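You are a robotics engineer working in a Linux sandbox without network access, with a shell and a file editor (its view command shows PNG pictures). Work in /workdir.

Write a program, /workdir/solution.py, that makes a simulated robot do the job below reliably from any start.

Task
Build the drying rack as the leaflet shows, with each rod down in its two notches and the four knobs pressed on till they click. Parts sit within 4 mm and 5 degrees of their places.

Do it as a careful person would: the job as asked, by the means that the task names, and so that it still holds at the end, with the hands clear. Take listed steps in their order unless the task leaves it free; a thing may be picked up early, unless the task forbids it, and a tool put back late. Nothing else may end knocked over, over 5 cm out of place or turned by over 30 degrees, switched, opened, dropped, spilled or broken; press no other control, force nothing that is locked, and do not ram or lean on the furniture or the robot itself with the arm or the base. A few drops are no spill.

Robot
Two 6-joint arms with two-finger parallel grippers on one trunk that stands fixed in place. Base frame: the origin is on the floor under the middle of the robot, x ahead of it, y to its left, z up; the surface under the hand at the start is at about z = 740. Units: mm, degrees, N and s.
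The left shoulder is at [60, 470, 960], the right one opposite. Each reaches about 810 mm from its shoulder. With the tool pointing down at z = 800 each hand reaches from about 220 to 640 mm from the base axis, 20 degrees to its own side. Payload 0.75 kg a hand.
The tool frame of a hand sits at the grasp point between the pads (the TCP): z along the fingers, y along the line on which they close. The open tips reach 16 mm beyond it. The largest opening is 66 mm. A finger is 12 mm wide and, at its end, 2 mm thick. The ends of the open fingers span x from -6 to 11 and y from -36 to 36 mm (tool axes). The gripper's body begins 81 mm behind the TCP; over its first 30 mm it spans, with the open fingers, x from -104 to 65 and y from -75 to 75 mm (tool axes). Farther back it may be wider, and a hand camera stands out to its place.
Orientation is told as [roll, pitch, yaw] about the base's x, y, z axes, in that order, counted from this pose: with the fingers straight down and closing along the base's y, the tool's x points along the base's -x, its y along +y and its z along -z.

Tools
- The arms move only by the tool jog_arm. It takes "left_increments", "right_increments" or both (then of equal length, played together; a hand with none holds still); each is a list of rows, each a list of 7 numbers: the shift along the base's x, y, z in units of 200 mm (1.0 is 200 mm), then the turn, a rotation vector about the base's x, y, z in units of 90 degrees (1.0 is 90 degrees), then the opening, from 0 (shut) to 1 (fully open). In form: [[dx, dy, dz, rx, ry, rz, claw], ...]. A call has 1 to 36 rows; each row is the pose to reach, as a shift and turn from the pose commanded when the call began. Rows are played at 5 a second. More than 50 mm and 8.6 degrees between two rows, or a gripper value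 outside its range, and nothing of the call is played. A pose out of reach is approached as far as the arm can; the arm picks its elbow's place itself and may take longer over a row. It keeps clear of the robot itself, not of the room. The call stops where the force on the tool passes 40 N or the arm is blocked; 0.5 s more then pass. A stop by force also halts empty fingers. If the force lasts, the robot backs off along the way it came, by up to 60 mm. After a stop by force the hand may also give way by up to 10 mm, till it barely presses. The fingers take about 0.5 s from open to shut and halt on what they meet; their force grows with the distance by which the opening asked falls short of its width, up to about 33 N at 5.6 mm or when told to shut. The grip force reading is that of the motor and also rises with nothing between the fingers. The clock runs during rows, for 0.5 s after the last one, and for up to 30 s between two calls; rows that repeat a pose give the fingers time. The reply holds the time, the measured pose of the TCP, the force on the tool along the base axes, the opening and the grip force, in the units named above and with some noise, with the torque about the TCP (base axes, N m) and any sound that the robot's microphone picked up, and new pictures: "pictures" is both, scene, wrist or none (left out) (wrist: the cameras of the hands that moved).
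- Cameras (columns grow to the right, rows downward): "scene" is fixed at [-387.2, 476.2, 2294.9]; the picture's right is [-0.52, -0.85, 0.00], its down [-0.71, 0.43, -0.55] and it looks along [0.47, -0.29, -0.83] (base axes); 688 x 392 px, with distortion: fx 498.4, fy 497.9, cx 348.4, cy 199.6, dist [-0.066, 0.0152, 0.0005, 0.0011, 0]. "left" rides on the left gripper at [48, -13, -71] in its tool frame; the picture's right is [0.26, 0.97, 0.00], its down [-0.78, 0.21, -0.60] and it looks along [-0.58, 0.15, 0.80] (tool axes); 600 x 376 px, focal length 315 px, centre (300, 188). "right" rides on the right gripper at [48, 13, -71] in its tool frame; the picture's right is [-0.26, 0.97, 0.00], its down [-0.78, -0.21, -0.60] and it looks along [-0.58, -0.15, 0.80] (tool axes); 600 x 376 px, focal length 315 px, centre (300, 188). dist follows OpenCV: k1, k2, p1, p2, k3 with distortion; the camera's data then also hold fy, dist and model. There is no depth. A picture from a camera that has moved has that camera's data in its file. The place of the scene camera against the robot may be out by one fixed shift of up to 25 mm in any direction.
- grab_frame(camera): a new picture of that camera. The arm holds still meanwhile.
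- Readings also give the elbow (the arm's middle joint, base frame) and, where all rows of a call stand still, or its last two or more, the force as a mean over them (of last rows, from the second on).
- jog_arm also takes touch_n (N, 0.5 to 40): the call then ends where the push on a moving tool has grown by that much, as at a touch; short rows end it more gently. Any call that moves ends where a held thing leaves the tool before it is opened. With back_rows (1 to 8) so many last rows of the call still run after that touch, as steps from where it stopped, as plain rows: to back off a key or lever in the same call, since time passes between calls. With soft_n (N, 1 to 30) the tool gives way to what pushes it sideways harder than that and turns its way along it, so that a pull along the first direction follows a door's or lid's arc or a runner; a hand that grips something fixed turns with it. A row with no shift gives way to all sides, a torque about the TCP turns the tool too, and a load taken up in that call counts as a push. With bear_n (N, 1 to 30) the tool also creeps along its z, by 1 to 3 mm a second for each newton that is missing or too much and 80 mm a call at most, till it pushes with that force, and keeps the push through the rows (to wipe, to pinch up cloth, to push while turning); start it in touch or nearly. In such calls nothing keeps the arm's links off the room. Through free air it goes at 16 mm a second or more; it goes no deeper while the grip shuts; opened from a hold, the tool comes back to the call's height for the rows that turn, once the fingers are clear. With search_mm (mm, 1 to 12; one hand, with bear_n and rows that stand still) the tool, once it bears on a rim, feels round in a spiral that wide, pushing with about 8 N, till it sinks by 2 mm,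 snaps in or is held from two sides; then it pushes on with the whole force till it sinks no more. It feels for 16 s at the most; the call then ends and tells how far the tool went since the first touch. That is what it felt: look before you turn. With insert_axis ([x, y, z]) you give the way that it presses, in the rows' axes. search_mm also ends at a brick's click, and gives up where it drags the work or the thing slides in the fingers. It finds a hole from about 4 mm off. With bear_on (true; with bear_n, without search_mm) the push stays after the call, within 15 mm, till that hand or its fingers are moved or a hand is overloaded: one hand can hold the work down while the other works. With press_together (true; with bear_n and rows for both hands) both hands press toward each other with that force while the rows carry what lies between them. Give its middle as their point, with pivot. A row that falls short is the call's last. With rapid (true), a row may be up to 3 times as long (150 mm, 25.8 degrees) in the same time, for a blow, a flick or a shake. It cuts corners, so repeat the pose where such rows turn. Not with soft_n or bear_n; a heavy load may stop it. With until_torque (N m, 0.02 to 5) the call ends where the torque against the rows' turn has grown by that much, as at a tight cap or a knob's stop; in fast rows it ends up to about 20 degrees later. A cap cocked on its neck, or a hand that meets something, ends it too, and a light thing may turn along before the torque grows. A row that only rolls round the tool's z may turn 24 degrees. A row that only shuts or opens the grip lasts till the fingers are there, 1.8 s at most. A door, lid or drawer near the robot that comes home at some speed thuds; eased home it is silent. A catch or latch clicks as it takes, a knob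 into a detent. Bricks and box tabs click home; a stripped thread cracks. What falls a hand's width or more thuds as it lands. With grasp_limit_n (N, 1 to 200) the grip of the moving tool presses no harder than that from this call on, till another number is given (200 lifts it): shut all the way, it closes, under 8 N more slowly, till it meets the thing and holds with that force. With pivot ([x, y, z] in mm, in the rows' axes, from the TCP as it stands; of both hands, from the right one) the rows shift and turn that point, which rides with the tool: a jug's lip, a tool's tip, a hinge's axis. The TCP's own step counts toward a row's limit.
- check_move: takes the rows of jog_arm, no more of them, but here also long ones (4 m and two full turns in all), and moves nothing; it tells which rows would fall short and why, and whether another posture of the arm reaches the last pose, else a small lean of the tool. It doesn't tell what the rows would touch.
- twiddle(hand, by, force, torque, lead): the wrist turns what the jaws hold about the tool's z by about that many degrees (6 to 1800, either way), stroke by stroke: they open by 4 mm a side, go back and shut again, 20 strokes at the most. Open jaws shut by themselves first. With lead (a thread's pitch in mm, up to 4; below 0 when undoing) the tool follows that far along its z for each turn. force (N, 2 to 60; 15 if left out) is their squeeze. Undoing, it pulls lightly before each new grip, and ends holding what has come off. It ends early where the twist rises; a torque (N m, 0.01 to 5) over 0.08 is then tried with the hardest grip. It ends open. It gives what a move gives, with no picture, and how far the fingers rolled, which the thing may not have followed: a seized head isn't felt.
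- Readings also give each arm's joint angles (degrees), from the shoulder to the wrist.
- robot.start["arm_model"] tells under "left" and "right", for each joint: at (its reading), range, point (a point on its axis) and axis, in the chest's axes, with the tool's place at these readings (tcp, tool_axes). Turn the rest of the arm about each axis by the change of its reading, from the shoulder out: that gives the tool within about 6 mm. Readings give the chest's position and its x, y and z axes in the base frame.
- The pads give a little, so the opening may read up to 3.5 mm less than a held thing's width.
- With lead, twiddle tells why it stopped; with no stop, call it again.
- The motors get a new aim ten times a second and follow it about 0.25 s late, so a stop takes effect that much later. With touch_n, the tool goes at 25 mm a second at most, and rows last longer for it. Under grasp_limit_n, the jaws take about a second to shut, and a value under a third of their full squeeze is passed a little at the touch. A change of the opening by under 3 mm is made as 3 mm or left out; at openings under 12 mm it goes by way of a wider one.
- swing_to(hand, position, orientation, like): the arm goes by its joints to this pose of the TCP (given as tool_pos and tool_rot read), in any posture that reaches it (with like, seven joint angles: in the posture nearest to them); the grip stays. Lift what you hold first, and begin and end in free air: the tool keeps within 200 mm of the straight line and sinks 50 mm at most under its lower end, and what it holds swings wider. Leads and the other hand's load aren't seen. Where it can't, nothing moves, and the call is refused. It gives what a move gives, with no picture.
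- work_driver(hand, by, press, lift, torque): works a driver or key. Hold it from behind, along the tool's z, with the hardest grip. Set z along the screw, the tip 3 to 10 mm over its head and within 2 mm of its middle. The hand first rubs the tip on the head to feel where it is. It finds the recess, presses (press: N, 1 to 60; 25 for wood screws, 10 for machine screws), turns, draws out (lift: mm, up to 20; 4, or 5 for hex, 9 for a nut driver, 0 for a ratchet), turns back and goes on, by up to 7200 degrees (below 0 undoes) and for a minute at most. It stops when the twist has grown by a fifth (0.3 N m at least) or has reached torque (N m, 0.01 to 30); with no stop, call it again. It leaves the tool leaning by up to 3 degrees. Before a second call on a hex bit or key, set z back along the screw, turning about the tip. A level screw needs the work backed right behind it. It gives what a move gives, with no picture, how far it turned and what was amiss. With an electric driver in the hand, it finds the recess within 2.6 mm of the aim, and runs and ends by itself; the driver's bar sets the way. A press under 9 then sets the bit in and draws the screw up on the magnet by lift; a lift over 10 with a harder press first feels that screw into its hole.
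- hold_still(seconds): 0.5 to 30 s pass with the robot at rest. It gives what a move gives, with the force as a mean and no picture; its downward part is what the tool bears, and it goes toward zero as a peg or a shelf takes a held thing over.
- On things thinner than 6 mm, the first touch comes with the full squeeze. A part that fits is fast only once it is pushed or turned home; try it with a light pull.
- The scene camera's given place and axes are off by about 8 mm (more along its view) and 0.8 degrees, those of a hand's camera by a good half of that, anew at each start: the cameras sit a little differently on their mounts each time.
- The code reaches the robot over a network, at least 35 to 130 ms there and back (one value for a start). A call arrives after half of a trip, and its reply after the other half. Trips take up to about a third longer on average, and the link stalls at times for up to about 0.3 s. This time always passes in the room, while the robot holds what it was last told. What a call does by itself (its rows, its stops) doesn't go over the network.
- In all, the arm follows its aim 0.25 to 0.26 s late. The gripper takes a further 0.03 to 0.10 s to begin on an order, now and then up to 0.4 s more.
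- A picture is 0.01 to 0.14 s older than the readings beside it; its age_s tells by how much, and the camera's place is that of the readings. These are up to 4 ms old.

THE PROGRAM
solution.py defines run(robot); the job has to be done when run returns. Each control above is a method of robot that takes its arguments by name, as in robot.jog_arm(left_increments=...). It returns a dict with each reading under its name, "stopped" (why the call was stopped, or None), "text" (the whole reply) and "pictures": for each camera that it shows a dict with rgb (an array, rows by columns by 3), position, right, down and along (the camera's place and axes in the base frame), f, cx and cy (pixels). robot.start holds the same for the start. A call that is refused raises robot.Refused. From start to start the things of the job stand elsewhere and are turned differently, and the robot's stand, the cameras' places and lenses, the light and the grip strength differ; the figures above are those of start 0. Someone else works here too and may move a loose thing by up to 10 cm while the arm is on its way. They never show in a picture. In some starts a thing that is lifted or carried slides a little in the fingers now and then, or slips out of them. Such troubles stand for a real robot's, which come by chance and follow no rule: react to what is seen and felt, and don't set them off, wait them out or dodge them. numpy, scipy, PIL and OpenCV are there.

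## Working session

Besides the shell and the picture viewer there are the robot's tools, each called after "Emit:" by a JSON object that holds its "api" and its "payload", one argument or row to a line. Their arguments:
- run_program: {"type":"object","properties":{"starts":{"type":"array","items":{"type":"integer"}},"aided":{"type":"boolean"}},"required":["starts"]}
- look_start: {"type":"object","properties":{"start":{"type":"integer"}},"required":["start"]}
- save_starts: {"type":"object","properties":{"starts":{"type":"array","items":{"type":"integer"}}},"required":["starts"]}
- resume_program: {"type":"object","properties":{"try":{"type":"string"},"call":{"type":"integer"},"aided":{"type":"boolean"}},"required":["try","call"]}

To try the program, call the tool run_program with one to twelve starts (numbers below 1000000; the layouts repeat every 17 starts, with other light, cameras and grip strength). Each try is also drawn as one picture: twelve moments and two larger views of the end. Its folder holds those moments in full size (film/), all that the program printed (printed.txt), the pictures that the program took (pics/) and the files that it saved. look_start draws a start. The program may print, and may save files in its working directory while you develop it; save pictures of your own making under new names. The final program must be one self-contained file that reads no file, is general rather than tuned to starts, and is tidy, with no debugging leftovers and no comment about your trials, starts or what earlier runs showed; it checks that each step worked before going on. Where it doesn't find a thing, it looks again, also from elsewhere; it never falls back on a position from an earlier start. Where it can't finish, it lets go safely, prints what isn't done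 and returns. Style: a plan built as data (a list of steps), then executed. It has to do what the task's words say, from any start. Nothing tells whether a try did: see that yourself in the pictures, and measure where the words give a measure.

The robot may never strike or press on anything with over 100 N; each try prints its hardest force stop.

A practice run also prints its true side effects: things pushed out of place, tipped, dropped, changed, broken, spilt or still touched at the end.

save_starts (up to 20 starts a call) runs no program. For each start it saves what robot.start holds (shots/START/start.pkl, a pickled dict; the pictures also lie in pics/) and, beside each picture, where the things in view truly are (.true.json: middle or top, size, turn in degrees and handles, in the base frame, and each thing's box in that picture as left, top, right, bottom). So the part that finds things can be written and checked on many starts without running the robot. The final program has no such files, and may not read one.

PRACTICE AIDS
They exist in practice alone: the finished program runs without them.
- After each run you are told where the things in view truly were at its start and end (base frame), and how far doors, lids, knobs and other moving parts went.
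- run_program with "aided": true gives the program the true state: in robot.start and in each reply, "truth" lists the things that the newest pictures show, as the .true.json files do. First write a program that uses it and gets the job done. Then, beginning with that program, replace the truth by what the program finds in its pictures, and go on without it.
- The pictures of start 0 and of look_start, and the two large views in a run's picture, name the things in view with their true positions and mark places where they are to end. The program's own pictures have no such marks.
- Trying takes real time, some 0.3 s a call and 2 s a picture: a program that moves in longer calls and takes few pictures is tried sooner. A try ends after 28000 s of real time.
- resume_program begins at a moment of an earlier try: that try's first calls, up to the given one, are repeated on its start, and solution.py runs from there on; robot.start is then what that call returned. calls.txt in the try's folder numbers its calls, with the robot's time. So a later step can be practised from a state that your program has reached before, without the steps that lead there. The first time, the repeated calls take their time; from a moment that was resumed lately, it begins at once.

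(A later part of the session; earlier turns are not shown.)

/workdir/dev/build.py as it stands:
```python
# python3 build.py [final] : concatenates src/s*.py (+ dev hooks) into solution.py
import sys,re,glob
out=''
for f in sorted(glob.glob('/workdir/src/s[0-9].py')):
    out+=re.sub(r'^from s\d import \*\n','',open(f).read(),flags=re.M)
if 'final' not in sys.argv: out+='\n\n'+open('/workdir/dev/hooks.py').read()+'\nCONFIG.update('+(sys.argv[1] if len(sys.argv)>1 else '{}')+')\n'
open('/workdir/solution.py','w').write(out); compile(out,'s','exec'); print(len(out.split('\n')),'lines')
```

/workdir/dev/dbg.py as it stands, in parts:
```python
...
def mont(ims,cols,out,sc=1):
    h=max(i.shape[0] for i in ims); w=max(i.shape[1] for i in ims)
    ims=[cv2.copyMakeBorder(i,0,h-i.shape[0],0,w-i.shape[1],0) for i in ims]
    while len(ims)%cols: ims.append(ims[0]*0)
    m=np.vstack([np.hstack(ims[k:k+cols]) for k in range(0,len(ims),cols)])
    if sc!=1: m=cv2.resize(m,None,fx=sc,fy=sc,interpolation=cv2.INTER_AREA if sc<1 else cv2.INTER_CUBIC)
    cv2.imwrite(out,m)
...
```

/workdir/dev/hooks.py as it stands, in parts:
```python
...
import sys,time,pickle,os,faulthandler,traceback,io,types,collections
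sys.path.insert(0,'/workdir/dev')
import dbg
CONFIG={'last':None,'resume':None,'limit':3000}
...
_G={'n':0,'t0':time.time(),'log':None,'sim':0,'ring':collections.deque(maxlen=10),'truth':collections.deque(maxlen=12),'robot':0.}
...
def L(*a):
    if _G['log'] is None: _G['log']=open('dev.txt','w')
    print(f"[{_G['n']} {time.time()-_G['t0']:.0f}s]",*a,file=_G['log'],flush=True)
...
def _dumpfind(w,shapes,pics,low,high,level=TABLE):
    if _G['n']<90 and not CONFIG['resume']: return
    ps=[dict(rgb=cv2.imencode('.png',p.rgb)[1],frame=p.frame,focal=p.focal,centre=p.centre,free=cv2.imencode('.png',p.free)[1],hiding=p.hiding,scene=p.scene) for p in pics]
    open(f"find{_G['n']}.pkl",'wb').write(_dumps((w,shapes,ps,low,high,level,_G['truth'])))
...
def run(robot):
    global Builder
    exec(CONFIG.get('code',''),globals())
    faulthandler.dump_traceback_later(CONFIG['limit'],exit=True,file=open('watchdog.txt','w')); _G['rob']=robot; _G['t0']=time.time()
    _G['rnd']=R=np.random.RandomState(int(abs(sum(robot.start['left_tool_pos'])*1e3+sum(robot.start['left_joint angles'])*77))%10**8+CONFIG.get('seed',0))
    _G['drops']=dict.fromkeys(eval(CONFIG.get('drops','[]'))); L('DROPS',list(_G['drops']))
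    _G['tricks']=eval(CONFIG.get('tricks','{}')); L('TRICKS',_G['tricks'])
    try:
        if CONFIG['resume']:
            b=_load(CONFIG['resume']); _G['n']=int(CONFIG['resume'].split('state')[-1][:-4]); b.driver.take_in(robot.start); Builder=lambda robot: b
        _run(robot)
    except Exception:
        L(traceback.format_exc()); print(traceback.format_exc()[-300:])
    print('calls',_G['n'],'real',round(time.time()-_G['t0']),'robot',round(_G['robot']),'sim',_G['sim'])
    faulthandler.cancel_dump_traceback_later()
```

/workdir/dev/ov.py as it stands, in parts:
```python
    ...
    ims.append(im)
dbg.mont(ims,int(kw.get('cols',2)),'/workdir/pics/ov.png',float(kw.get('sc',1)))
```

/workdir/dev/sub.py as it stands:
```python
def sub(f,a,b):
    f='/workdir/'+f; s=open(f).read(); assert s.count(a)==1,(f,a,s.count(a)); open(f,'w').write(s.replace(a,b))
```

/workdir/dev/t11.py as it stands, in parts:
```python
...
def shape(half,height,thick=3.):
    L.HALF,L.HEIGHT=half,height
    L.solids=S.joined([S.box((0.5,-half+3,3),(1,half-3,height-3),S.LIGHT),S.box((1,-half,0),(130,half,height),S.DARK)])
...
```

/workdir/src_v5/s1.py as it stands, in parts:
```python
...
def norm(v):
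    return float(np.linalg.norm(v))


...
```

Emit:
{"api": "run_program", "payload": {
  "starts": [300,301,302,303,304,305,306,307,308,309]
}}

```text
start 300: the program ran to its end; ended at 1496 s after 824 calls; force stops 0; side effects: none; picture: runs/021_start300/film.png
truly, at the start (base frame, mm): rack base middle [377.0, 18.0, 760.0], turned -90.0 degrees; rack post middle [305.0, 399.0, 756.0], turned -90.0 degrees; rack post middle [305.0, 349.0, 756.0], turned -90.0 degrees; rack post middle [305.0, 299.0, 756.0], turned -90.0 degrees; rack post middle [305.0, 249.0, 756.0], turned -90.0 degrees; notched rail middle [435.0, 325.0, 758.0], turned 0.0 degrees; notched rail middle [483.0, 325.0, 758.0], turned 0.0 degrees; drying rod middle [375.0, -188.0, 754.0], turned -90.0 degrees; drying rod middle [375.0, -232.0, 754.0], turned -90.0 degrees; drying rod middle [375.0, -276.0, 754.0], turned -90.0 degrees; drying rod middle [375.0, -320.0, 754.0], turned -90.0 degrees; drying rod middle [375.0, -364.0, 754.0], turned -90.0 degrees; post knob middle [562.0, 435.0, 751.0], turned -102.0 degrees; post knob middle [530.0, 350.0, 758.0], turned -90.0 degrees; post knob middle [580.0, 373.0, 750.0], turned -64.0 degrees; post knob middle [665.0, 267.0, 750.0], turned 119.0 degrees
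truly, at the end (base frame, mm): rack base middle [377.0, 18.0, 760.0], turned -90.0 degrees; rack post middle [286.0, 147.0, 853.0], turned -154.0 degrees; rack post middle [467.0, -112.0, 853.0], turned -158.0 degrees; rack post middle [287.0, -112.0, 853.0], turned -156.0 degrees; rack post middle [466.0, 148.0, 853.0], turned -125.0 degrees; notched rail middle [378.0, -113.0, 928.0], turned -90.0 degrees; notched rail middle [377.0, 147.0, 928.0], turned 90.0 degrees; drying rod middle [313.0, 17.0, 933.0], turned 0.0 degrees; drying rod middle [345.0, 17.0, 933.0], turned 0.0 degrees; drying rod middle [377.0, 18.0, 933.0], turned 0.0 degrees; drying rod middle [409.0, 17.0, 933.0], turned 0.0 degrees; drying rod middle [441.0, 17.0, 933.0], turned 0.0 degrees; post knob middle [467.0, -112.0, 949.0], turned -91.0 degrees; post knob middle [287.0, -112.0, 949.0], turned -119.0 degrees; post knob middle [466.0, 148.0, 949.0], turned -94.0 degrees; post knob middle [286.0, 147.0, 949.0], turned 90.0 degrees
The rack is built.

start 301: the program ran to its end; ended at 1480 s after 786 calls; force stops 0; side effects: none; picture: runs/021_start301/film.png
truly, at the start (base frame, mm): rack base middle [394.0, 12.0, 760.0], turned -91.0 degrees; rack post middle [305.0, 399.0, 756.0], turned -90.0 degrees; rack post middle [305.0, 349.0, 756.0], turned -90.0 degrees; rack post middle [305.0, 299.0, 756.0], turned -90.0 degrees; rack post middle [305.0, 249.0, 756.0], turned -90.0 degrees; notched rail middle [435.0, 325.0, 758.0], turned 0.0 degrees; notched rail middle [483.0, 325.0, 758.0], turned 0.0 degrees; drying rod middle [375.0, -188.0, 754.0], turned -90.0 degrees; drying rod middle [375.0, -232.0, 754.0], turned -90.0 degrees; drying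 rod middle [375.0, -276.0, 754.0], turned -90.0 degrees; drying rod middle [375.0, -320.0, 754.0], turned -90.0 degrees; drying rod middle [375.0, -364.0, 754.0], turned -90.0 degrees; post knob middle [702.0, 343.0, 750.0], turned -6.0 degrees; post knob middle [533.0, 422.0, 758.0], turned -87.0 degrees; post knob middle [545.0, 173.0, 750.0], turned 18.0 degrees; post knob middle [611.0, 372.0, 750.0], turned -18.0 degrees
truly, at the end (base frame, mm): rack base middle [394.0, 12.0, 760.0], turned -91.0 degrees; rack post middle [307.0, 143.0, 853.0], turned -139.0 degrees; rack post middle [482.0, -120.0, 853.0], turned -156.0 degrees; rack post middle [302.0, -117.0, 853.0], turned -146.0 degrees; rack post middle [487.0, 140.0, 853.0], turned -113.0 degrees; notched rail middle [391.0, -118.0, 928.0], turned 89.0 degrees; notched rail middle [397.0, 142.0, 928.0], turned 89.0 degrees; drying rod middle [331.0, 13.0, 933.0], turned 179.0 degrees; drying rod middle [362.0, 12.0, 933.0], turned -1.0 degrees; drying rod middle [394.0, 12.0, 933.0], turned -1.0 degrees; drying rod middle [426.0, 12.0, 933.0], turned -1.0 degrees; drying rod middle [458.0, 10.0, 933.0], turned -1.0 degrees; post knob middle [307.0, 143.0, 949.0], turned -47.0 degrees; post knob middle [482.0, -120.0, 949.0], turned -100.0 degrees; post knob middle [487.0, 140.0, 949.0], turned 63.0 degrees; post knob middle [302.0, -117.0, 949.0], turned -17.0 degrees
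Trying again to fit the rod at -64.0: the right arm was stopped: stopped in row 12 (right hand): the held thing left the tool; the commanded pose is now the measured one
The rack is built.

start 302: the program ran to its end; ended at 1404 s after 753 calls; force stops 0; side effects: none; picture: runs/021_start302/film.png
truly, at the start (base frame, mm): rack base middle [396.0, -135.0, 760.0], turned -89.0 degrees; rack post middle [305.0, 249.0, 756.0], turned -90.0 degrees; rack post middle [305.0, 199.0, 756.0], turned -90.0 degrees; rack post middle [305.0, 149.0, 756.0], turned -90.0 degrees; rack post middle [305.0, 99.0, 756.0], turned -90.0 degrees; notched rail middle [435.0, 175.0, 758.0], turned 0.0 degrees; notched rail middle [483.0, 175.0, 758.0], turned 0.0 degrees; drying rod middle [370.0, -340.0, 754.0], turned -89.0 degrees; drying rod middle [371.0, -384.0, 754.0], turned -89.0 degrees; drying rod middle [371.0, -428.0, 754.0], turned -89.0 degrees; drying rod middle [372.0, -472.0, 754.0], turned -89.0 degrees; drying rod middle [372.0, -516.0, 754.0], turned -89.0 degrees; post knob middle [616.0, 167.0, 750.0], turned -48.0 degrees; post knob middle [559.0, 251.0, 751.0], turned 88.0 degrees; post knob middle [563.0, 110.0, 751.0], turned -92.0 degrees; post knob middle [676.0, 253.0, 750.0], turned 150.0 degrees
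truly, at the end (base frame, mm): rack base middle [461.0, -156.0, 760.0], turned -92.0 degrees; rack post middle [368.0, -284.0, 853.0], turned -158.0 degrees; rack post middle [555.0, -29.0, 853.0], turned -119.0 degrees; rack post middle [375.0, -24.0, 853.0], turned -143.0 degrees; rack post middle [548.0, -289.0, 853.0], turned -133.0 degrees; notched rail middle [458.0, -287.0, 928.0], turned 89.0 degrees; notched rail middle [465.0, -26.0, 928.0], turned 89.0 degrees; drying rod middle [397.0, -155.0, 933.0], turned -2.0 degrees; drying rod middle [429.0, -157.0, 933.0], turned -2.0 degrees; drying rod middle [461.0, -158.0, 933.0], turned -2.0 degrees; drying rod middle [525.0, -157.0, 933.0], turned -2.0 degrees; drying rod middle [494.0, -157.0, 933.0], turned -2.0 degrees; post knob middle [375.0, -24.0, 949.0], turned -63.0 degrees; post knob middle [548.0, -289.0, 949.0], turned -48.0 degrees; post knob middle [368.0, -285.0, 949.0], turned -108.0 degrees; post knob middle [555.0, -29.0, 949.0], turned 91.0 degrees
Trying again to get bearings: the base is not where it was
The rack is built.

start 303: the program ran to its end; ended at 1579 s after 884 calls; force stops 0; side effects: none; picture: runs/021_start303/film.png
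truly, at the start (base frame, mm): rack base middle [405.0, -80.0, 760.0], turned -90.0 degrees; rack post middle [305.0, 299.0, 756.0], turned -90.0 degrees; rack post middle [305.0, 249.0, 756.0], turned -90.0 degrees; rack post middle [305.0, 199.0, 756.0], turned -90.0 degrees; rack post middle [305.0, 149.0, 756.0], turned -90.0 degrees; notched rail middle [435.0, 225.0, 758.0], turned 0.0 degrees; notched rail middle [483.0, 225.0, 758.0], turned 0.0 degrees; drying rod middle [375.0, -288.0, 754.0], turned -90.0 degrees; drying rod middle [375.0, -332.0, 754.0], turned -90.0 degrees; drying rod middle [375.0, -376.0, 754.0], turned -90.0 degrees; drying rod middle [375.0, -420.0, 754.0], turned -90.0 degrees; drying rod middle [375.0, -464.0, 754.0], turned -90.0 degrees; post knob middle [649.0, 310.0, 750.0], turned 86.0 degrees; post knob middle [566.0, 214.0, 750.0], turned 23.0 degrees; post knob middle [588.0, 323.0, 750.0], turned 169.0 degrees; post knob middle [530.0, 150.0, 758.0], turned -90.0 degrees
truly, at the end (base frame, mm): rack base middle [405.0, -80.0, 760.0], turned -90.0 degrees; rack post middle [315.0, -210.0, 853.0], turned -143.0 degrees; rack post middle [495.0, -210.0, 853.0], turned -173.0 degrees; rack post middle [315.0, 50.0, 853.0], turned 156.0 degrees; rack post middle [495.0, 50.0, 853.0], turned -127.0 degrees; notched rail middle [405.0, -211.0, 928.0], turned -90.0 degrees; notched rail middle [406.0, 50.0, 928.0], turned 90.0 degrees; drying rod middle [342.0, -81.0, 933.0], turned 0.0 degrees; drying rod middle [374.0, -81.0, 933.0], turned 0.0 degrees; drying rod middle [405.0, -81.0, 933.0], turned 0.0 degrees; drying rod middle [438.0, -82.0, 933.0], turned 0.0 degrees; drying rod middle [470.0, -79.0, 933.0],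 turned 0.0 degrees; post knob middle [495.0, 50.0, 949.0], turned 22.0 degrees; post knob middle [315.0, 50.0, 949.0], turned -4.0 degrees; post knob middle [495.0, -210.0, 949.0], turned -160.0 degrees; post knob middle [315.0, -210.0, 949.0], turned -120.0 degrees
Trying again to fit the post at (-1, 1): the other hand does not make out the post
Trying again to fit the post at (-1, 1): the other hand does not make out the post
Trying again to fit the post at (-1, 1): the post has not stayed where it was laid
The rack is built.

start 304: the program ran to its end; ended at 1495 s after 834 calls; force stops 0; side effects: none; picture: runs/021_start304/film.png
truly, at the start (base frame, mm): rack base middle [444.0, -84.0, 760.0], turned -91.0 degrees; rack post middle [355.0, 299.0, 756.0], turned -90.0 degrees; rack post middle [355.0, 249.0, 756.0], turned -90.0 degrees; rack post middle [355.0, 199.0, 756.0], turned -90.0 degrees; rack post middle [355.0, 149.0, 756.0], turned -90.0 degrees; notched rail middle [485.0, 225.0, 758.0], turned 0.0 degrees; notched rail middle [533.0, 225.0, 758.0], turned 0.0 degrees; drying rod middle [425.0, -288.0, 754.0], turned -90.0 degrees; drying rod middle [425.0, -332.0, 754.0], turned -90.0 degrees; drying rod middle [425.0, -376.0, 754.0], turned -90.0 degrees; drying rod middle [425.0, -420.0, 754.0], turned -90.0 degrees; drying rod middle [425.0, -464.0, 754.0], turned -90.0 degrees; post knob middle [731.0, 270.0, 750.0], turned 135.0 degrees; post knob middle [750.0, 323.0, 750.0], turned 9.0 degrees; post knob middle [635.0, 248.0, 750.0], turned -137.0 degrees; post knob middle [590.0, 194.0, 758.0], turned -76.0 degrees
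truly, at the end (base frame, mm): rack base middle [367.0, -83.0, 760.0], turned -88.0 degrees; rack post middle [461.0, -210.0, 853.0], turned 172.0 degrees; rack post middle [281.0, -217.0, 853.0], turned -129.0 degrees; rack post middle [452.0, 51.0, 853.0], turned -129.0 degrees; rack post middle [272.0, 44.0, 853.0], turned -160.0 degrees; notched rail middle [372.0, -214.0, 928.0], turned 92.0 degrees; notched rail middle [362.0, 48.0, 928.0], turned 92.0 degrees; drying rod middle [303.0, -85.0, 933.0], turned 2.0 degrees; drying rod middle [335.0, -83.0, 933.0], turned 2.0 degrees; drying rod middle [367.0, -82.0, 933.0], turned 2.0 degrees; drying rod middle [399.0, -81.0, 933.0], turned 2.0 degrees; drying rod middle [431.0, -80.0, 933.0], turned 2.0 degrees; post knob middle [452.0, 51.0, 949.0], turned 107.0 degrees; post knob middle [272.0, 44.0, 949.0], turned -21.0 degrees; post knob middle [281.0, -217.0, 949.0], turned -121.0 degrees; post knob middle [461.0, -210.0, 949.0], turned -14.0 degrees
Trying again to get bearings: the base is not where it was
The rack is built.

start 305: the program ran to its end; ended at 1367 s after 749 calls; force stops 0; side effects: none; picture: runs/021_start305/film.png
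truly, at the start (base frame, mm): rack base middle [405.0, 20.0, 760.0], turned -90.0 degrees; rack post middle [305.0, 399.0, 756.0], turned -90.0 degrees; rack post middle [305.0, 349.0, 756.0], turned -90.0 degrees; rack post middle [305.0, 299.0, 756.0], turned -90.0 degrees; rack post middle [305.0, 249.0, 756.0], turned -90.0 degrees; notched rail middle [435.0, 325.0, 758.0], turned 0.0 degrees; notched rail middle [483.0, 325.0, 758.0], turned 0.0 degrees; drying rod middle [375.0, -188.0, 754.0], turned -90.0 degrees; drying rod middle [375.0, -232.0, 754.0], turned -90.0 degrees; drying rod middle [375.0, -276.0, 754.0], turned -90.0 degrees; drying rod middle [375.0, -320.0, 754.0], turned -90.0 degrees; drying rod middle [375.0, -364.0, 754.0], turned -90.0 degrees; post knob middle [579.0, 438.0, 750.0], turned -46.0 degrees; post knob middle [677.0, 252.0, 750.0], turned 57.0 degrees; post knob middle [603.0, 304.0, 750.0], turned 144.0 degrees; post knob middle [578.0, 260.0, 750.0], turned -94.0 degrees
truly, at the end (base frame, mm): rack base middle [405.0, 20.0, 760.0], turned -90.0 degrees; rack post middle [315.0, 150.0, 853.0], turned -143.0 degrees; rack post middle [315.0, -110.0, 853.0], turned -156.0 degrees; rack post middle [495.0, -110.0, 853.0], turned -152.0 degrees; rack post middle [495.0, 150.0, 853.0], turned -111.0 degrees; notched rail middle [405.0, -110.0, 928.0], turned 90.0 degrees; notched rail middle [405.0, 151.0, 928.0], turned 90.0 degrees; drying rod middle [374.0, 21.0, 933.0], turned -180.0 degrees; drying rod middle [406.0, 21.0, 933.0], turned 0.0 degrees; drying rod middle [437.0, 21.0, 933.0], turned 0.0 degrees; drying rod middle [342.0, 22.0, 933.0], turned 0.0 degrees; drying rod middle [469.0, 21.0, 933.0],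 turned 0.0 degrees; post knob middle [495.0, -110.0, 949.0], turned -42.0 degrees; post knob middle [315.0, 150.0, 949.0], turned 26.0 degrees; post knob middle [495.0, 150.0, 949.0], turned 128.0 degrees; post knob middle [315.0, -110.0, 949.0], turned -99.0 degrees
Trying again to fit the rod at -64.0: the rod is not where it was
The rack is built.

start 306: the program ran to its end; ended at 1547 s after 862 calls; force stops 0; side effects: none; picture: runs/021_start306/film.png
truly, at the start (base frame, mm): rack base middle [397.0, -33.0, 760.0], turned -90.0 degrees; rack post middle [355.0, 349.0, 756.0], turned -90.0 degrees; rack post middle [355.0, 299.0, 756.0], turned -90.0 degrees; rack post middle [355.0, 249.0, 756.0], turned -90.0 degrees; rack post middle [355.0, 199.0, 756.0], turned -90.0 degrees; notched rail middle [485.0, 275.0, 758.0], turned 0.0 degrees; notched rail middle [533.0, 275.0, 758.0], turned 0.0 degrees; drying rod middle [425.0, -238.0, 754.0], turned -90.0 degrees; drying rod middle [425.0, -282.0, 754.0], turned -90.0 degrees; drying rod middle [425.0, -326.0, 754.0], turned -90.0 degrees; drying rod middle [425.0, -370.0, 754.0], turned -90.0 degrees; drying rod middle [425.0, -414.0, 754.0], turned -90.0 degrees; post knob middle [627.0, 367.0, 750.0], turned -128.0 degrees; post knob middle [613.0, 278.0, 751.0], turned -77.0 degrees; post knob middle [744.0, 233.0, 750.0], turned -59.0 degrees; post knob middle [641.0, 216.0, 750.0], turned 175.0 degrees
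truly, at the end (base frame, mm): rack base middle [397.0, -33.0, 760.0], turned -90.0 degrees; rack post middle [488.0, -163.0, 853.0], turned -99.0 degrees; rack post middle [308.0, -163.0, 853.0], turned -159.0 degrees; rack post middle [487.0, 97.0, 853.0], turned -90.0 degrees; rack post middle [308.0, 97.0, 853.0], turned -122.0 degrees; notched rail middle [397.0, 98.0, 928.0], turned 90.0 degrees; notched rail middle [398.0, -163.0, 928.0], turned 90.0 degrees; drying rod middle [333.0, -33.0, 933.0], turned 180.0 degrees; drying rod middle [366.0, -33.0, 933.0], turned 0.0 degrees; drying rod middle [398.0, -34.0, 933.0], turned 0.0 degrees; drying rod middle [430.0, -33.0, 933.0], turned 0.0 degrees; drying rod middle [461.0, -33.0, 933.0], turned 0.0 degrees; post knob middle [308.0, -163.0, 949.0], turned -163.0 degrees; post knob middle [488.0, -163.0, 949.0], turned -72.0 degrees; post knob middle [308.0, 97.0, 949.0], turned -74.0 degrees; post knob middle [487.0, 97.0, 949.0], turned 175.0 degrees
Trying again to fit the post at (1, -1): the right arm was stopped: stopped in row 8 (right hand): the held thing left the tool; the commanded pose is now the measured one
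Trying again to fit the rod at -64.0: the right arm was stopped: stopped in row 11 (right hand): the held thing left the tool; the commanded pose is now the measured one
The rack is built.

start 307: the program ran to its end; ended at 1423 s after 770 calls; force stops 0; side effects: none; picture: runs/021_start307/film.png
truly, at the start (base frame, mm): rack base middle [495.0, 4.0, 760.0], turned -89.0 degrees; rack post middle [405.0, 399.0, 756.0], turned -90.0 degrees; rack post middle [405.0, 349.0, 756.0], turned -90.0 degrees; rack post middle [405.0, 299.0, 756.0], turned -90.0 degrees; rack post middle [405.0, 249.0, 756.0], turned -90.0 degrees; notched rail middle [535.0, 325.0, 758.0], turned 0.0 degrees; notched rail middle [583.0, 325.0, 758.0], turned 0.0 degrees; drying rod middle [475.0, -188.0, 754.0], turned -90.0 degrees; drying rod middle [475.0, -232.0, 754.0], turned -90.0 degrees; drying rod middle [475.0, -276.0, 754.0], turned -90.0 degrees; drying rod middle [475.0, -320.0, 754.0], turned -90.0 degrees; drying rod middle [475.0, -364.0, 754.0], turned -90.0 degrees; post knob middle [624.0, 384.0, 758.0], turned -23.0 degrees; post knob middle [676.0, 303.0, 750.0], turned 98.0 degrees; post knob middle [695.0, 356.0, 750.0], turned 106.0 degrees; post knob middle [716.0, 438.0, 750.0], turned 127.0 degrees
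truly, at the end (base frame, mm): rack base middle [495.0, 4.0, 760.0], turned -89.0 degrees; rack post middle [588.0, -124.0, 853.0], turned -174.0 degrees; rack post middle [409.0, -128.0, 853.0], turned -155.0 degrees; rack post middle [583.0, 135.0, 853.0], turned -112.0 degrees; rack post middle [403.0, 131.0, 853.0], turned -127.0 degrees; notched rail middle [499.0, -126.0, 928.0], turned 91.0 degrees; notched rail middle [492.0, 134.0, 928.0], turned 91.0 degrees; drying rod middle [432.0, 2.0, 933.0], turned -178.0 degrees; drying rod middle [528.0, 4.0, 933.0], turned 2.0 degrees; drying rod middle [559.0, 5.0, 933.0], turned 2.0 degrees; drying rod middle [463.0, 3.0, 933.0], turned 1.0 degrees; drying rod middle [495.0, 4.0, 933.0], turned 2.0 degrees; post knob middle [588.0, -124.0, 949.0], turned 8.0 degrees; post knob middle [409.0, -128.0, 949.0], turned 36.0 degrees; post knob middle [583.0, 135.0, 949.0], turned 88.0 degrees; post knob middle [403.0, 131.0, 949.0], turned 81.0 degrees
The rack is built.

start 308: the program ran to its end; ended at 1487 s after 795 calls; force stops 0; side effects: none; picture: runs/021_start308/film.png
truly, at the start (base frame, mm): rack base middle [458.0, -38.0, 760.0], turned -86.0 degrees; rack post middle [355.0, 349.0, 756.0], turned -90.0 degrees; rack post middle [355.0, 299.0, 756.0], turned -90.0 degrees; rack post middle [355.0, 249.0, 756.0], turned -90.0 degrees; rack post middle [355.0, 199.0, 756.0], turned -90.0 degrees; notched rail middle [485.0, 275.0, 758.0], turned 0.0 degrees; notched rail middle [533.0, 275.0, 758.0], turned 0.0 degrees; drying rod middle [425.0, -238.0, 754.0], turned -90.0 degrees; drying rod middle [425.0, -282.0, 754.0], turned -90.0 degrees; drying rod middle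 [425.0, -326.0, 754.0], turned -90.0 degrees; drying rod middle [425.0, -370.0, 754.0], turned -90.0 degrees; drying rod middle [425.0, -414.0, 754.0], turned -90.0 degrees; post knob middle [643.0, 265.0, 750.0], turned 39.0 degrees; post knob middle [577.0, 386.0, 758.0], turned -91.0 degrees; post knob middle [623.0, 255.0, 751.0], turned -143.0 degrees; post knob middle [642.0, 330.0, 750.0], turned -70.0 degrees
truly, at the end (base frame, mm): rack base middle [458.0, -38.0, 760.0], turned -86.0 degrees; rack post middle [558.0, -161.0, 853.0], turned -169.0 degrees; rack post middle [378.0, -174.0, 853.0], turned -172.0 degrees; rack post middle [538.0, 98.0, 853.0], turned -112.0 degrees; rack post middle [359.0, 85.0, 853.0], turned -127.0 degrees; notched rail middle [468.0, -168.0, 928.0], turned -86.0 degrees; notched rail middle [449.0, 91.0, 928.0], turned 94.0 degrees; drying rod middle [395.0, -44.0, 933.0], turned -176.0 degrees; drying rod middle [426.0, -41.0, 933.0], turned 4.0 degrees; drying rod middle [459.0, -38.0, 933.0], turned 4.0 degrees; drying rod middle [490.0, -35.0, 933.0], turned 4.0 degrees; drying rod middle [523.0, -33.0, 933.0], turned 4.0 degrees; post knob middle [538.0, 98.0, 949.0], turned -22.0 degrees; post knob middle [558.0, -161.0, 949.0], turned -75.0 degrees; post knob middle [359.0, 85.0, 949.0], turned -119.0 degrees; post knob middle [378.0, -174.0, 949.0], turned -86.0 degrees
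The rack is built.

start 309: the program ran to its end; ended at 1305 s after 733 calls; force stops 0; side effects: none; picture: runs/021_start309/film.png
truly, at the start (base frame, mm): rack base middle [390.0, 12.0, 760.0], turned -88.0 degrees; rack post middle [305.0, 399.0, 756.0], turned -90.0 degrees; rack post middle [305.0, 349.0, 756.0], turned -90.0 degrees; rack post middle [305.0, 299.0, 756.0], turned -90.0 degrees; rack post middle [305.0, 249.0, 756.0], turned -90.0 degrees; notched rail middle [435.0, 325.0, 758.0], turned 0.0 degrees; notched rail middle [483.0, 325.0, 758.0], turned 0.0 degrees; drying rod middle [375.0, -188.0, 754.0], turned -90.0 degrees; drying rod middle [375.0, -232.0, 754.0], turned -90.0 degrees; drying rod middle [375.0, -276.0, 754.0], turned -90.0 degrees; drying rod middle [375.0, -320.0, 754.0], turned -90.0 degrees; drying rod middle [375.0, -364.0, 754.0], turned -90.0 degrees; post knob middle [543.0, 402.0, 758.0], turned -16.0 degrees; post knob middle [590.0, 298.0, 750.0], turned -117.0 degrees; post knob middle [566.0, 354.0, 750.0], turned 152.0 degrees; post knob middle [682.0, 317.0, 750.0], turned 39.0 degrees
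truly, at the end (base frame, mm): rack base middle [390.0, 12.0, 760.0], turned -88.0 degrees; rack post middle [474.0, 146.0, 853.0], turned -125.0 degrees; rack post middle [295.0, 139.0, 853.0], turned -142.0 degrees; rack post middle [485.0, -114.0, 853.0], turned -159.0 degrees; rack post middle [305.0, -121.0, 853.0], turned -158.0 degrees; notched rail middle [395.0, -117.0, 928.0], turned 92.0 degrees; notched rail middle [385.0, 142.0, 928.0], turned 92.0 degrees; drying rod middle [325.0, 10.0, 933.0], turned -178.0 degrees; drying rod middle [358.0, 10.0, 933.0], turned 2.0 degrees; drying rod middle [390.0, 12.0, 933.0], turned 2.0 degrees; drying rod middle [421.0, 14.0, 933.0], turned 2.0 degrees; drying rod middle [453.0, 15.0, 933.0], turned 2.0 degrees; post knob middle [485.0, -114.0, 949.0], turned 0.0 degrees; post knob middle [474.0, 146.0, 949.0], turned -147.0 degrees; post knob middle [305.0, -121.0, 949.0], turned 137.0 degrees; post knob middle [295.0, 139.0, 949.0], turned -20.0 degrees
The rack is built.
```

```bash
cd /workdir && cp solution.py solution_021.py && cp -r src src_v6 && ls runs/021_start303 runs/021_start303/film && cat runs/021_start303/printed.txt && cmp solution.py runs/021_start303/solution.py && echo same
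```

```text
runs/021_start303:
calls.txt
film
film.png
pics
printed.txt
solution.py

runs/021_start303/film:
00_0s.png
01_74s.png
02_227s.png
03_396s.png
04_552s.png
05_651s.png
06_854s.png
07_1027s.png
08_1162s.png
09_1301s.png
10_1465s.png
11_1579s.png
Trying again to fit the post at (-1, 1): the other hand does not make out the post
Trying again to fit the post at (-1, 1): the other hand does not make out the post
Trying again to fit the post at (-1, 1): the post has not stayed where it was laid
The rack is built.
same
```

View /workdir/runs/021_start303/film.png

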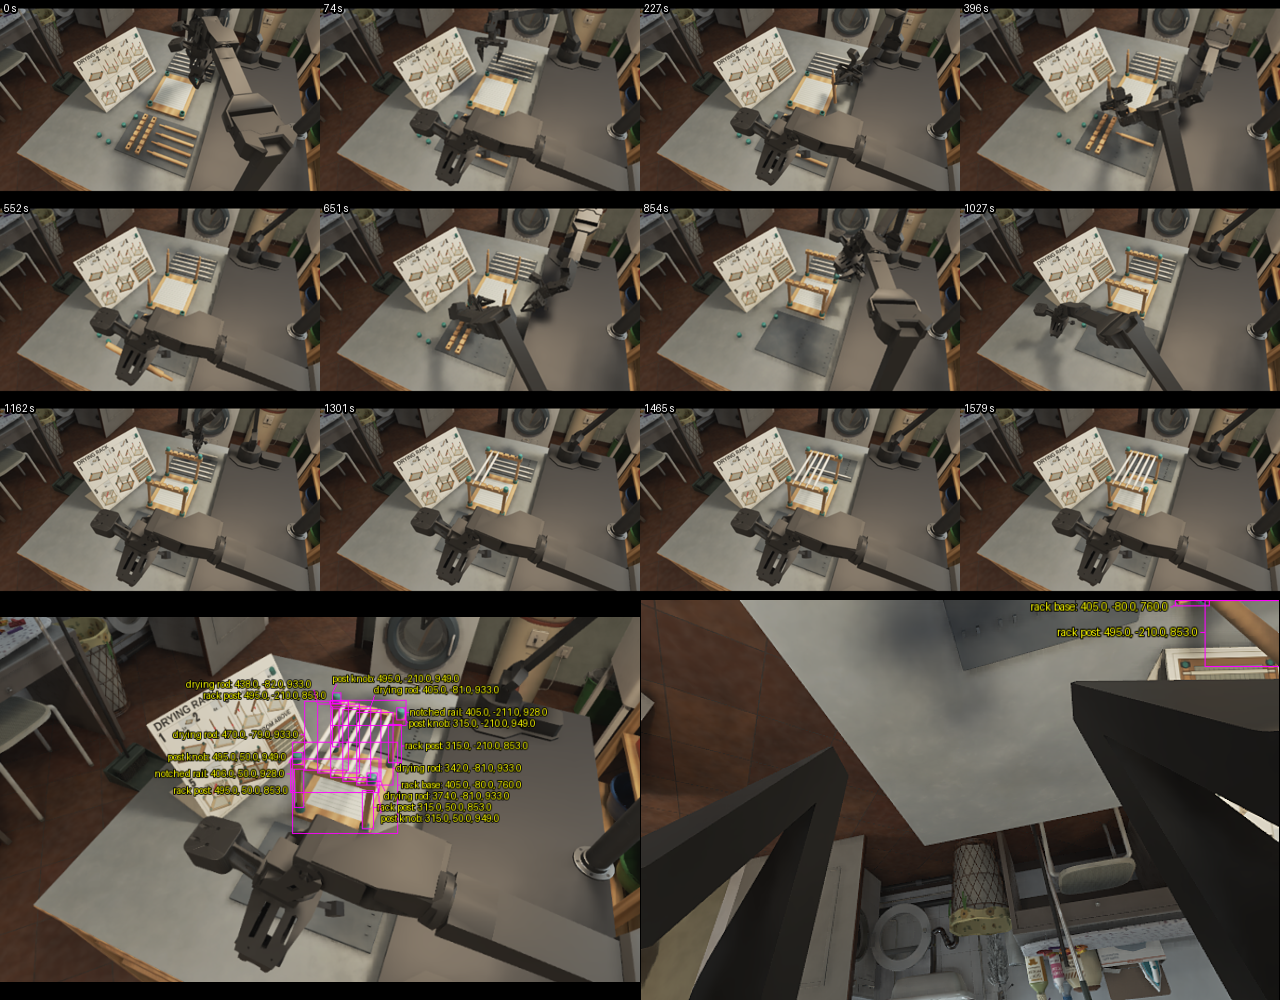

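```bash
cd /workdir && cat > dev/check.py <<'E'
# lines: start | base x y yaw | posts xy*4 | rails xy*2 | rods xy*5 | knobs xy*4   (heights were read off the lists)
import sys,numpy as np
G=[[(x,y) for x in(-90,90) for y in(-130,130)],[(0,-130),(0,130)],[(x,0) for x in(-64,-32,0,32,64)]]; G.append(G[0])
for l in sys.stdin:
    if not l.strip(): continue
    s,b,*g=[np.array(p.split(),float) for p in l.split('|')]; g=[p.reshape(-1,2) for p in g]
    def errs(yaw):
        a=np.radians(yaw+90); R=np.array([[np.cos(a),-np.sin(a)],[np.sin(a),np.cos(a)]]); out=[]
        for p,q in zip(g,G):
            d=np.linalg.norm(((p-b[:2])@R)[:,None]-np.array(q),axis=2); assert len(set(d.argmin(1)))==len(q); out.append(d.min(1))
        return out
    yaw=min(b[2]+np.linspace(-.5,.5,21),key=lambda y:(errs(y)[0]**2).sum())
    print(int(s[0]),*[f'{n} {e.max():.1f}' for n,e in zip(('posts','rails','rods','knobs'),errs(yaw))])
E
python3 dev/check.py <<'E'
300|377 18 -90|286 147 467 -112 287 -112 466 148|378 -113 377 147|313 17 345 17 377 18 409 17 441 17|467 -112 287 -112 466 148 286 147
301|394 12 -91|307 143 482 -120 302 -117 487 140|391 -118 397 142|331 13 362 12 394 12 426 12 458 10|307 143 482 -120 487 140 302 -117
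302|461 -156 -92|368 -284 555 -29 375 -24 548 -289|458 -287 465 -26|397 -155 429 -157 461 -158 525 -157 494 -157|375 -24 548 -289 368 -285 555 -29
303|405 -80 -90|315 -210 495 -210 315 50 495 50|405 -211 406 50|342 -81 374 -81 405 -81 438 -82 470 -79|495 50 315 50 495 -210 315 -210
304|367 -83 -88|461 -210 281 -217 452 51 272 44|372 -214 362 48|303 -85 335 -83 367 -82 399 -81 431 -80|452 51 272 44 281 -217 461 -210
305|405 20 -90|315 150 315 -110 495 -110 495 150|405 -110 405 151|374 21 406 21 437 21 342 22 469 21|495 -110 315 150 495 150 315 -110
306|397 -33 -90|488 -163 308 -163 487 97 308 97|397 98 398 -163|333 -33 366 -33 398 -34 430 -33 461 -33|308 -163 488 -163 308 97 487 97
307|495 4 -89|588 -124 409 -128 583 135 403 131|499 -126 492 134|432 2 528 4 559 5 463 3 495 4|588 -124 409 -128 583 135 403 131
308|458 -38 -86|558 -161 378 -174 538 98 359 85|468 -168 449 91|395 -44 426 -41 459 -38 490 -35 523 -33|538 98 558 -161 359 85 378 -174
309|390 12 -88|474 146 295 139 485 -114 305 -121|395 -117 385 142|325 10 358 10 390 12 421 14 453 15|485 -114 474 146 305 -121 295 139
E
for s in 300 301 302 303 304 305 306 307 308 309; do echo -n "$s: "; grep -ciE "snap|click" runs/021_start$s/calls.txt | tr '\n' ' '; done; echo; awk '$2>470 && $2<600' runs/021_start303/calls.txt | awk '{printf "%s:%s:%s ", $1,$2,substr($4,1,4)}' | cut -c1-2500; echo; ls runs/021_start303/pics | grep png | awk -F_ '$1>215 && $1<340' | tr '\n' ' '
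python3 - <<'E'
import cv2,glob,sys; sys.path.insert(0,'/workdir/dev'); import dbg
ims=[]
for s in range(300,310):
    im=cv2.imread(sorted(glob.glob(f'/workdir/runs/021_start{s}/film/*.png'))[-1]); h,w=im.shape[:2]
    im=im[int(.1*h):int(.75*h),int(.33*w):int(.78*w)].copy(); cv2.putText(im,str(s),(4,16),0,.6,(0,255,255),2); ims.append(im)
dbg.mont(ims,5,'/workdir/pics/ov.png',1.0); print(ims[0].shape)
E
```

```text
300 posts 0.9 rails 1.1 rods 1.2 knobs 0.9
301 posts 0.9 rails 0.6 rods 1.0 knobs 0.9
302 posts 0.8 rails 1.2 rods 2.0 knobs 1.6
303 posts 0.0 rails 1.0 rods 2.2 knobs 0.0
304 posts 1.1 rails 1.1 rods 1.1 knobs 1.1
305 posts 0.0 rails 1.0 rods 2.2 knobs 0.0
306 posts 1.1 rails 1.0 rods 1.4 knobs 1.1
307 posts 1.3 rails 1.2 rods 1.2 knobs 1.3
308 posts 0.6 rails 0.9 rods 1.5 knobs 0.6
309 posts 0.9 rails 0.9 rods 1.2 knobs 0.9
300: 0 301: 0 302: 0 303: 0 304: 0 305: 0 306: 0 307: 0 308: 0 309: 0 
248:472.1:jog_ 249:472.2:grab 250:477.7:jog_ 251:477.7:grab 252:483.8:jog_ 253:483.8:grab 254:486.8:jog_ 255:491.2:jog_ 256:496.8:jog_ 257:496.8:grab 258:497.0:grab 259:497.1:grab 260:497.3:grab 261:501.7:jog_ 262:501.8:grab 263:506.3:jog_ 264:506.4:grab 265:510.6:jog_ 266:510.6:grab 267:515.9:jog_ 268:515.9:grab 269:524.0:jog_ 270:527.7:jog_ 271:527.8:grab 272:533.4:jog_ 273:533.4:grab 274:538.6:jog_ 275:538.7:grab 276:541.7:jog_ 277:546.2:jog_ 278:551.6:jog_ 279:551.7:grab 280:555.0:jog_ 281:556.6:jog_ 282:558.2:jog_ 283:559.7:jog_ 284:561.3:jog_ 285:562.8:jog_ 286:564.2:jog_ 287:565.4:jog_ 288:566.7:jog_ 289:568.1:jog_ 290:569.9:jog_ 291:572.0:jog_ 292:572.1:grab 293:575.3:jog_ 294:575.4:grab 295:576.8:jog_ 296:580.5:jog_ 297:580.6:grab 298:584.2:jog_ 299:584.3:grab 300:589.1:jog_ 301:589.2:grab 302:594.4:jog_ 303:594.4:grab 304:599.4:jog_ 305:599.5:grab 

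218_scene.png 221_left.png 223_left.png 228_left.png 229_scene.png 231_left.png 234_right.png 236_right.png 240_right.png 244_right.png 253_right.png 254_left.png 258_scene.png 260_left.png 262_left.png 269_left.png 270_scene.png 272_left.png 274_right.png 276_right.png 278_right.png 282_right.png 284_right.png 286_right.png 291_scene.png 292_left.png 293_scene.png 294_scene.png 296_left.png 298_right.png 300_right.png 302_right.png 306_right.png 308_right.png 310_right.png 315_scene.png 328_left.png 330_scene.png 333_left.png 335_left.png 337_left.png 339_left.png (260, 288, 3)
```

View /workdir/pics/ov.png

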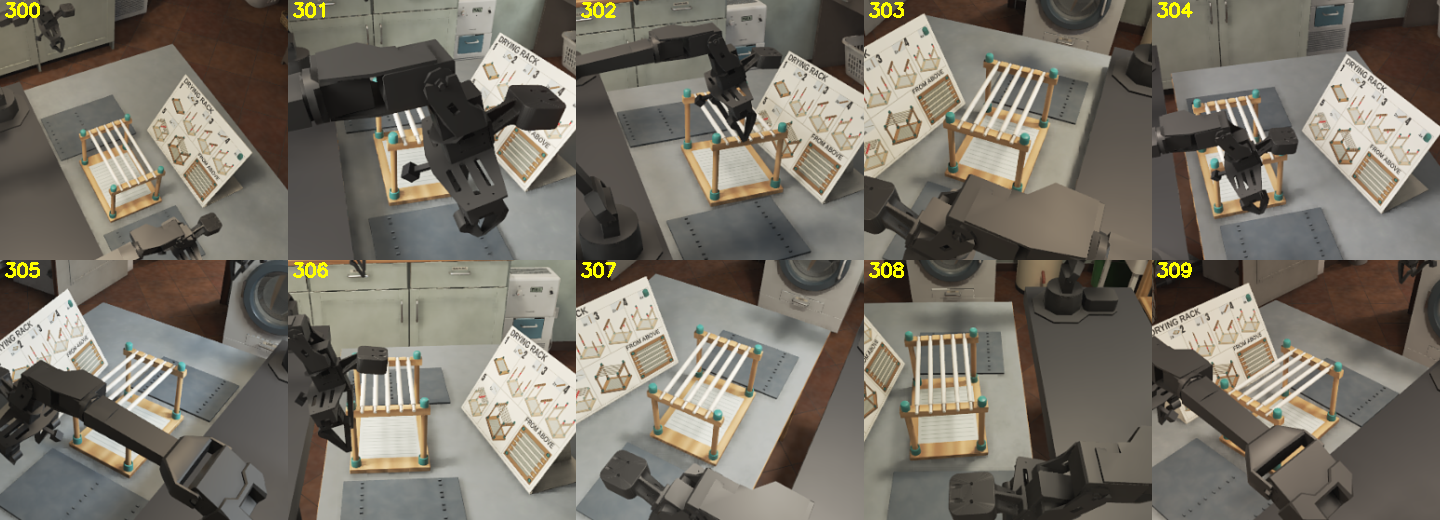

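```bash
cd /workdir && python3 - <<'E'
import cv2,sys; sys.path.insert(0,'/workdir/dev'); import dbg
ims=[]
for n in ('272_left','274_right','276_right','278_right','282_right','284_right','286_right','298_right','300_right'):
    im=cv2.imread(f'/workdir/runs/021_start303/pics/{n}.png'); cv2.putText(im,n,(4,16),0,.6,(0,255,255),2); ims.append(im)
dbg.mont(ims,3,'/workdir/pics/p303.png',0.85)
E
```

```text
(no output)
```

View /workdir/pics/p303.png

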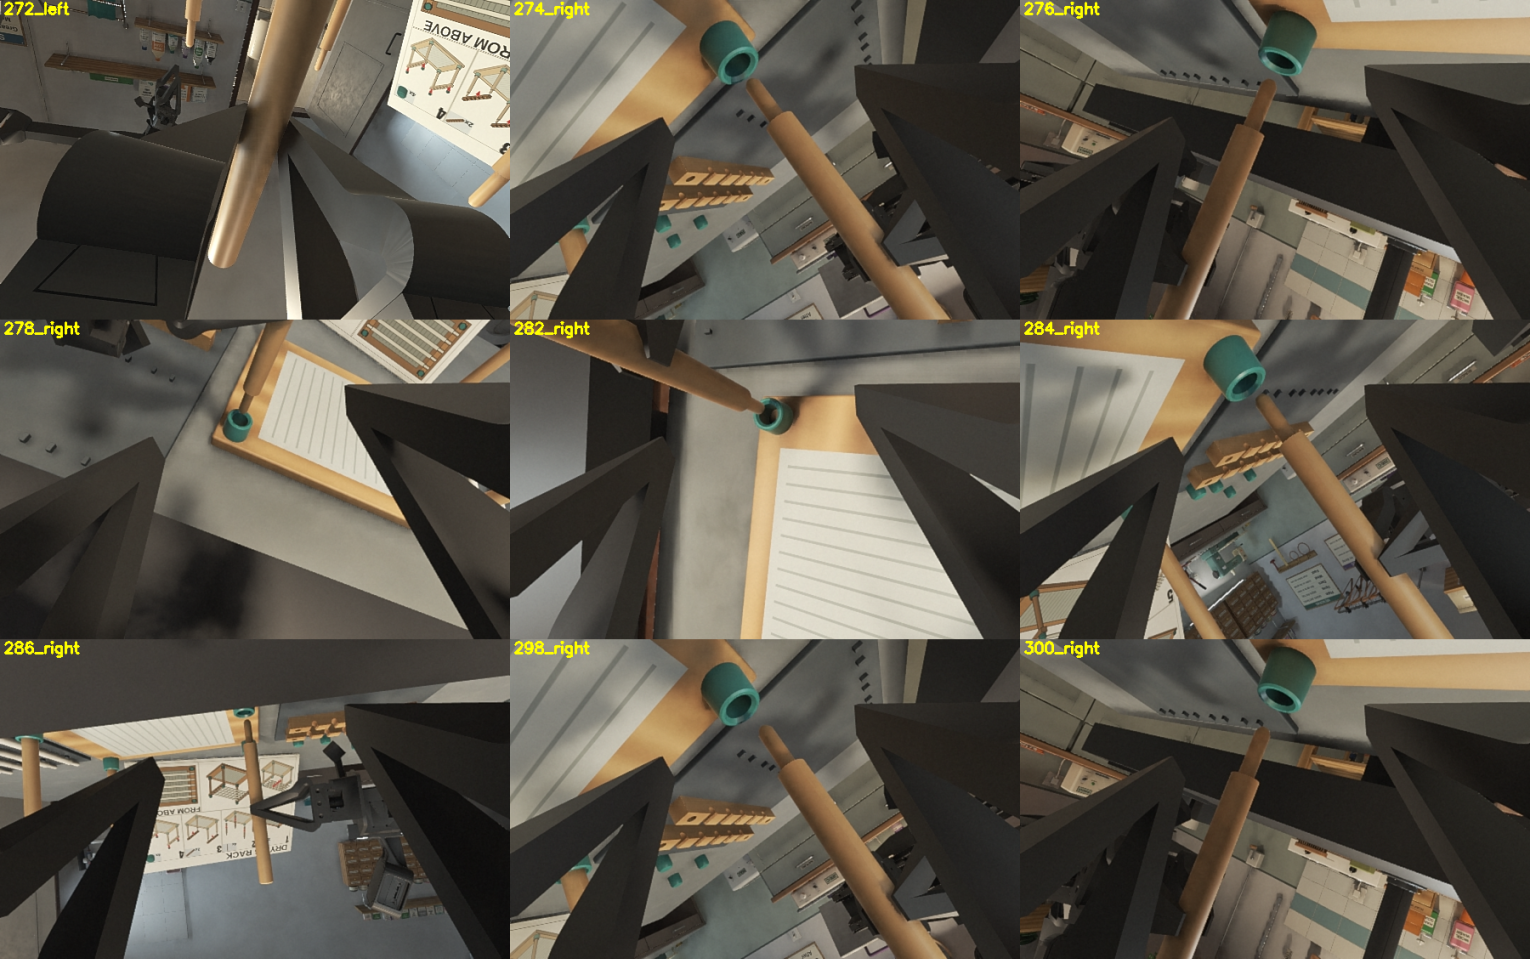

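```bash
cd /workdir && python3 - <<'E'
import sys; sys.path.insert(0,'dev')
from sub import sub
sub('dev/hooks.py',"    if _G['n']<90 and not CONFIG['resume']: return\n","    if _G['n']<90 and not CONFIG['resume'] and CONFIG['last']!=1: return\n")
sub('dev/hooks.py',"    except Exception:\n        L(traceback.format_exc()); print(traceback.format_exc()[-300:])","    except Exception:\n        L(traceback.format_exc()); print(traceback.format_exc()[-40:])")
E
python3 dev/build.py "dict(last=1,limit=1800)"; grep -h " found" runs/018_*/dev.txt runs/019_*/dev.txt | grep -oE "post [0-9.]+ \[[^]]*\] \[ *-[^]]*\]" | head
```

```text
2589 lines
```

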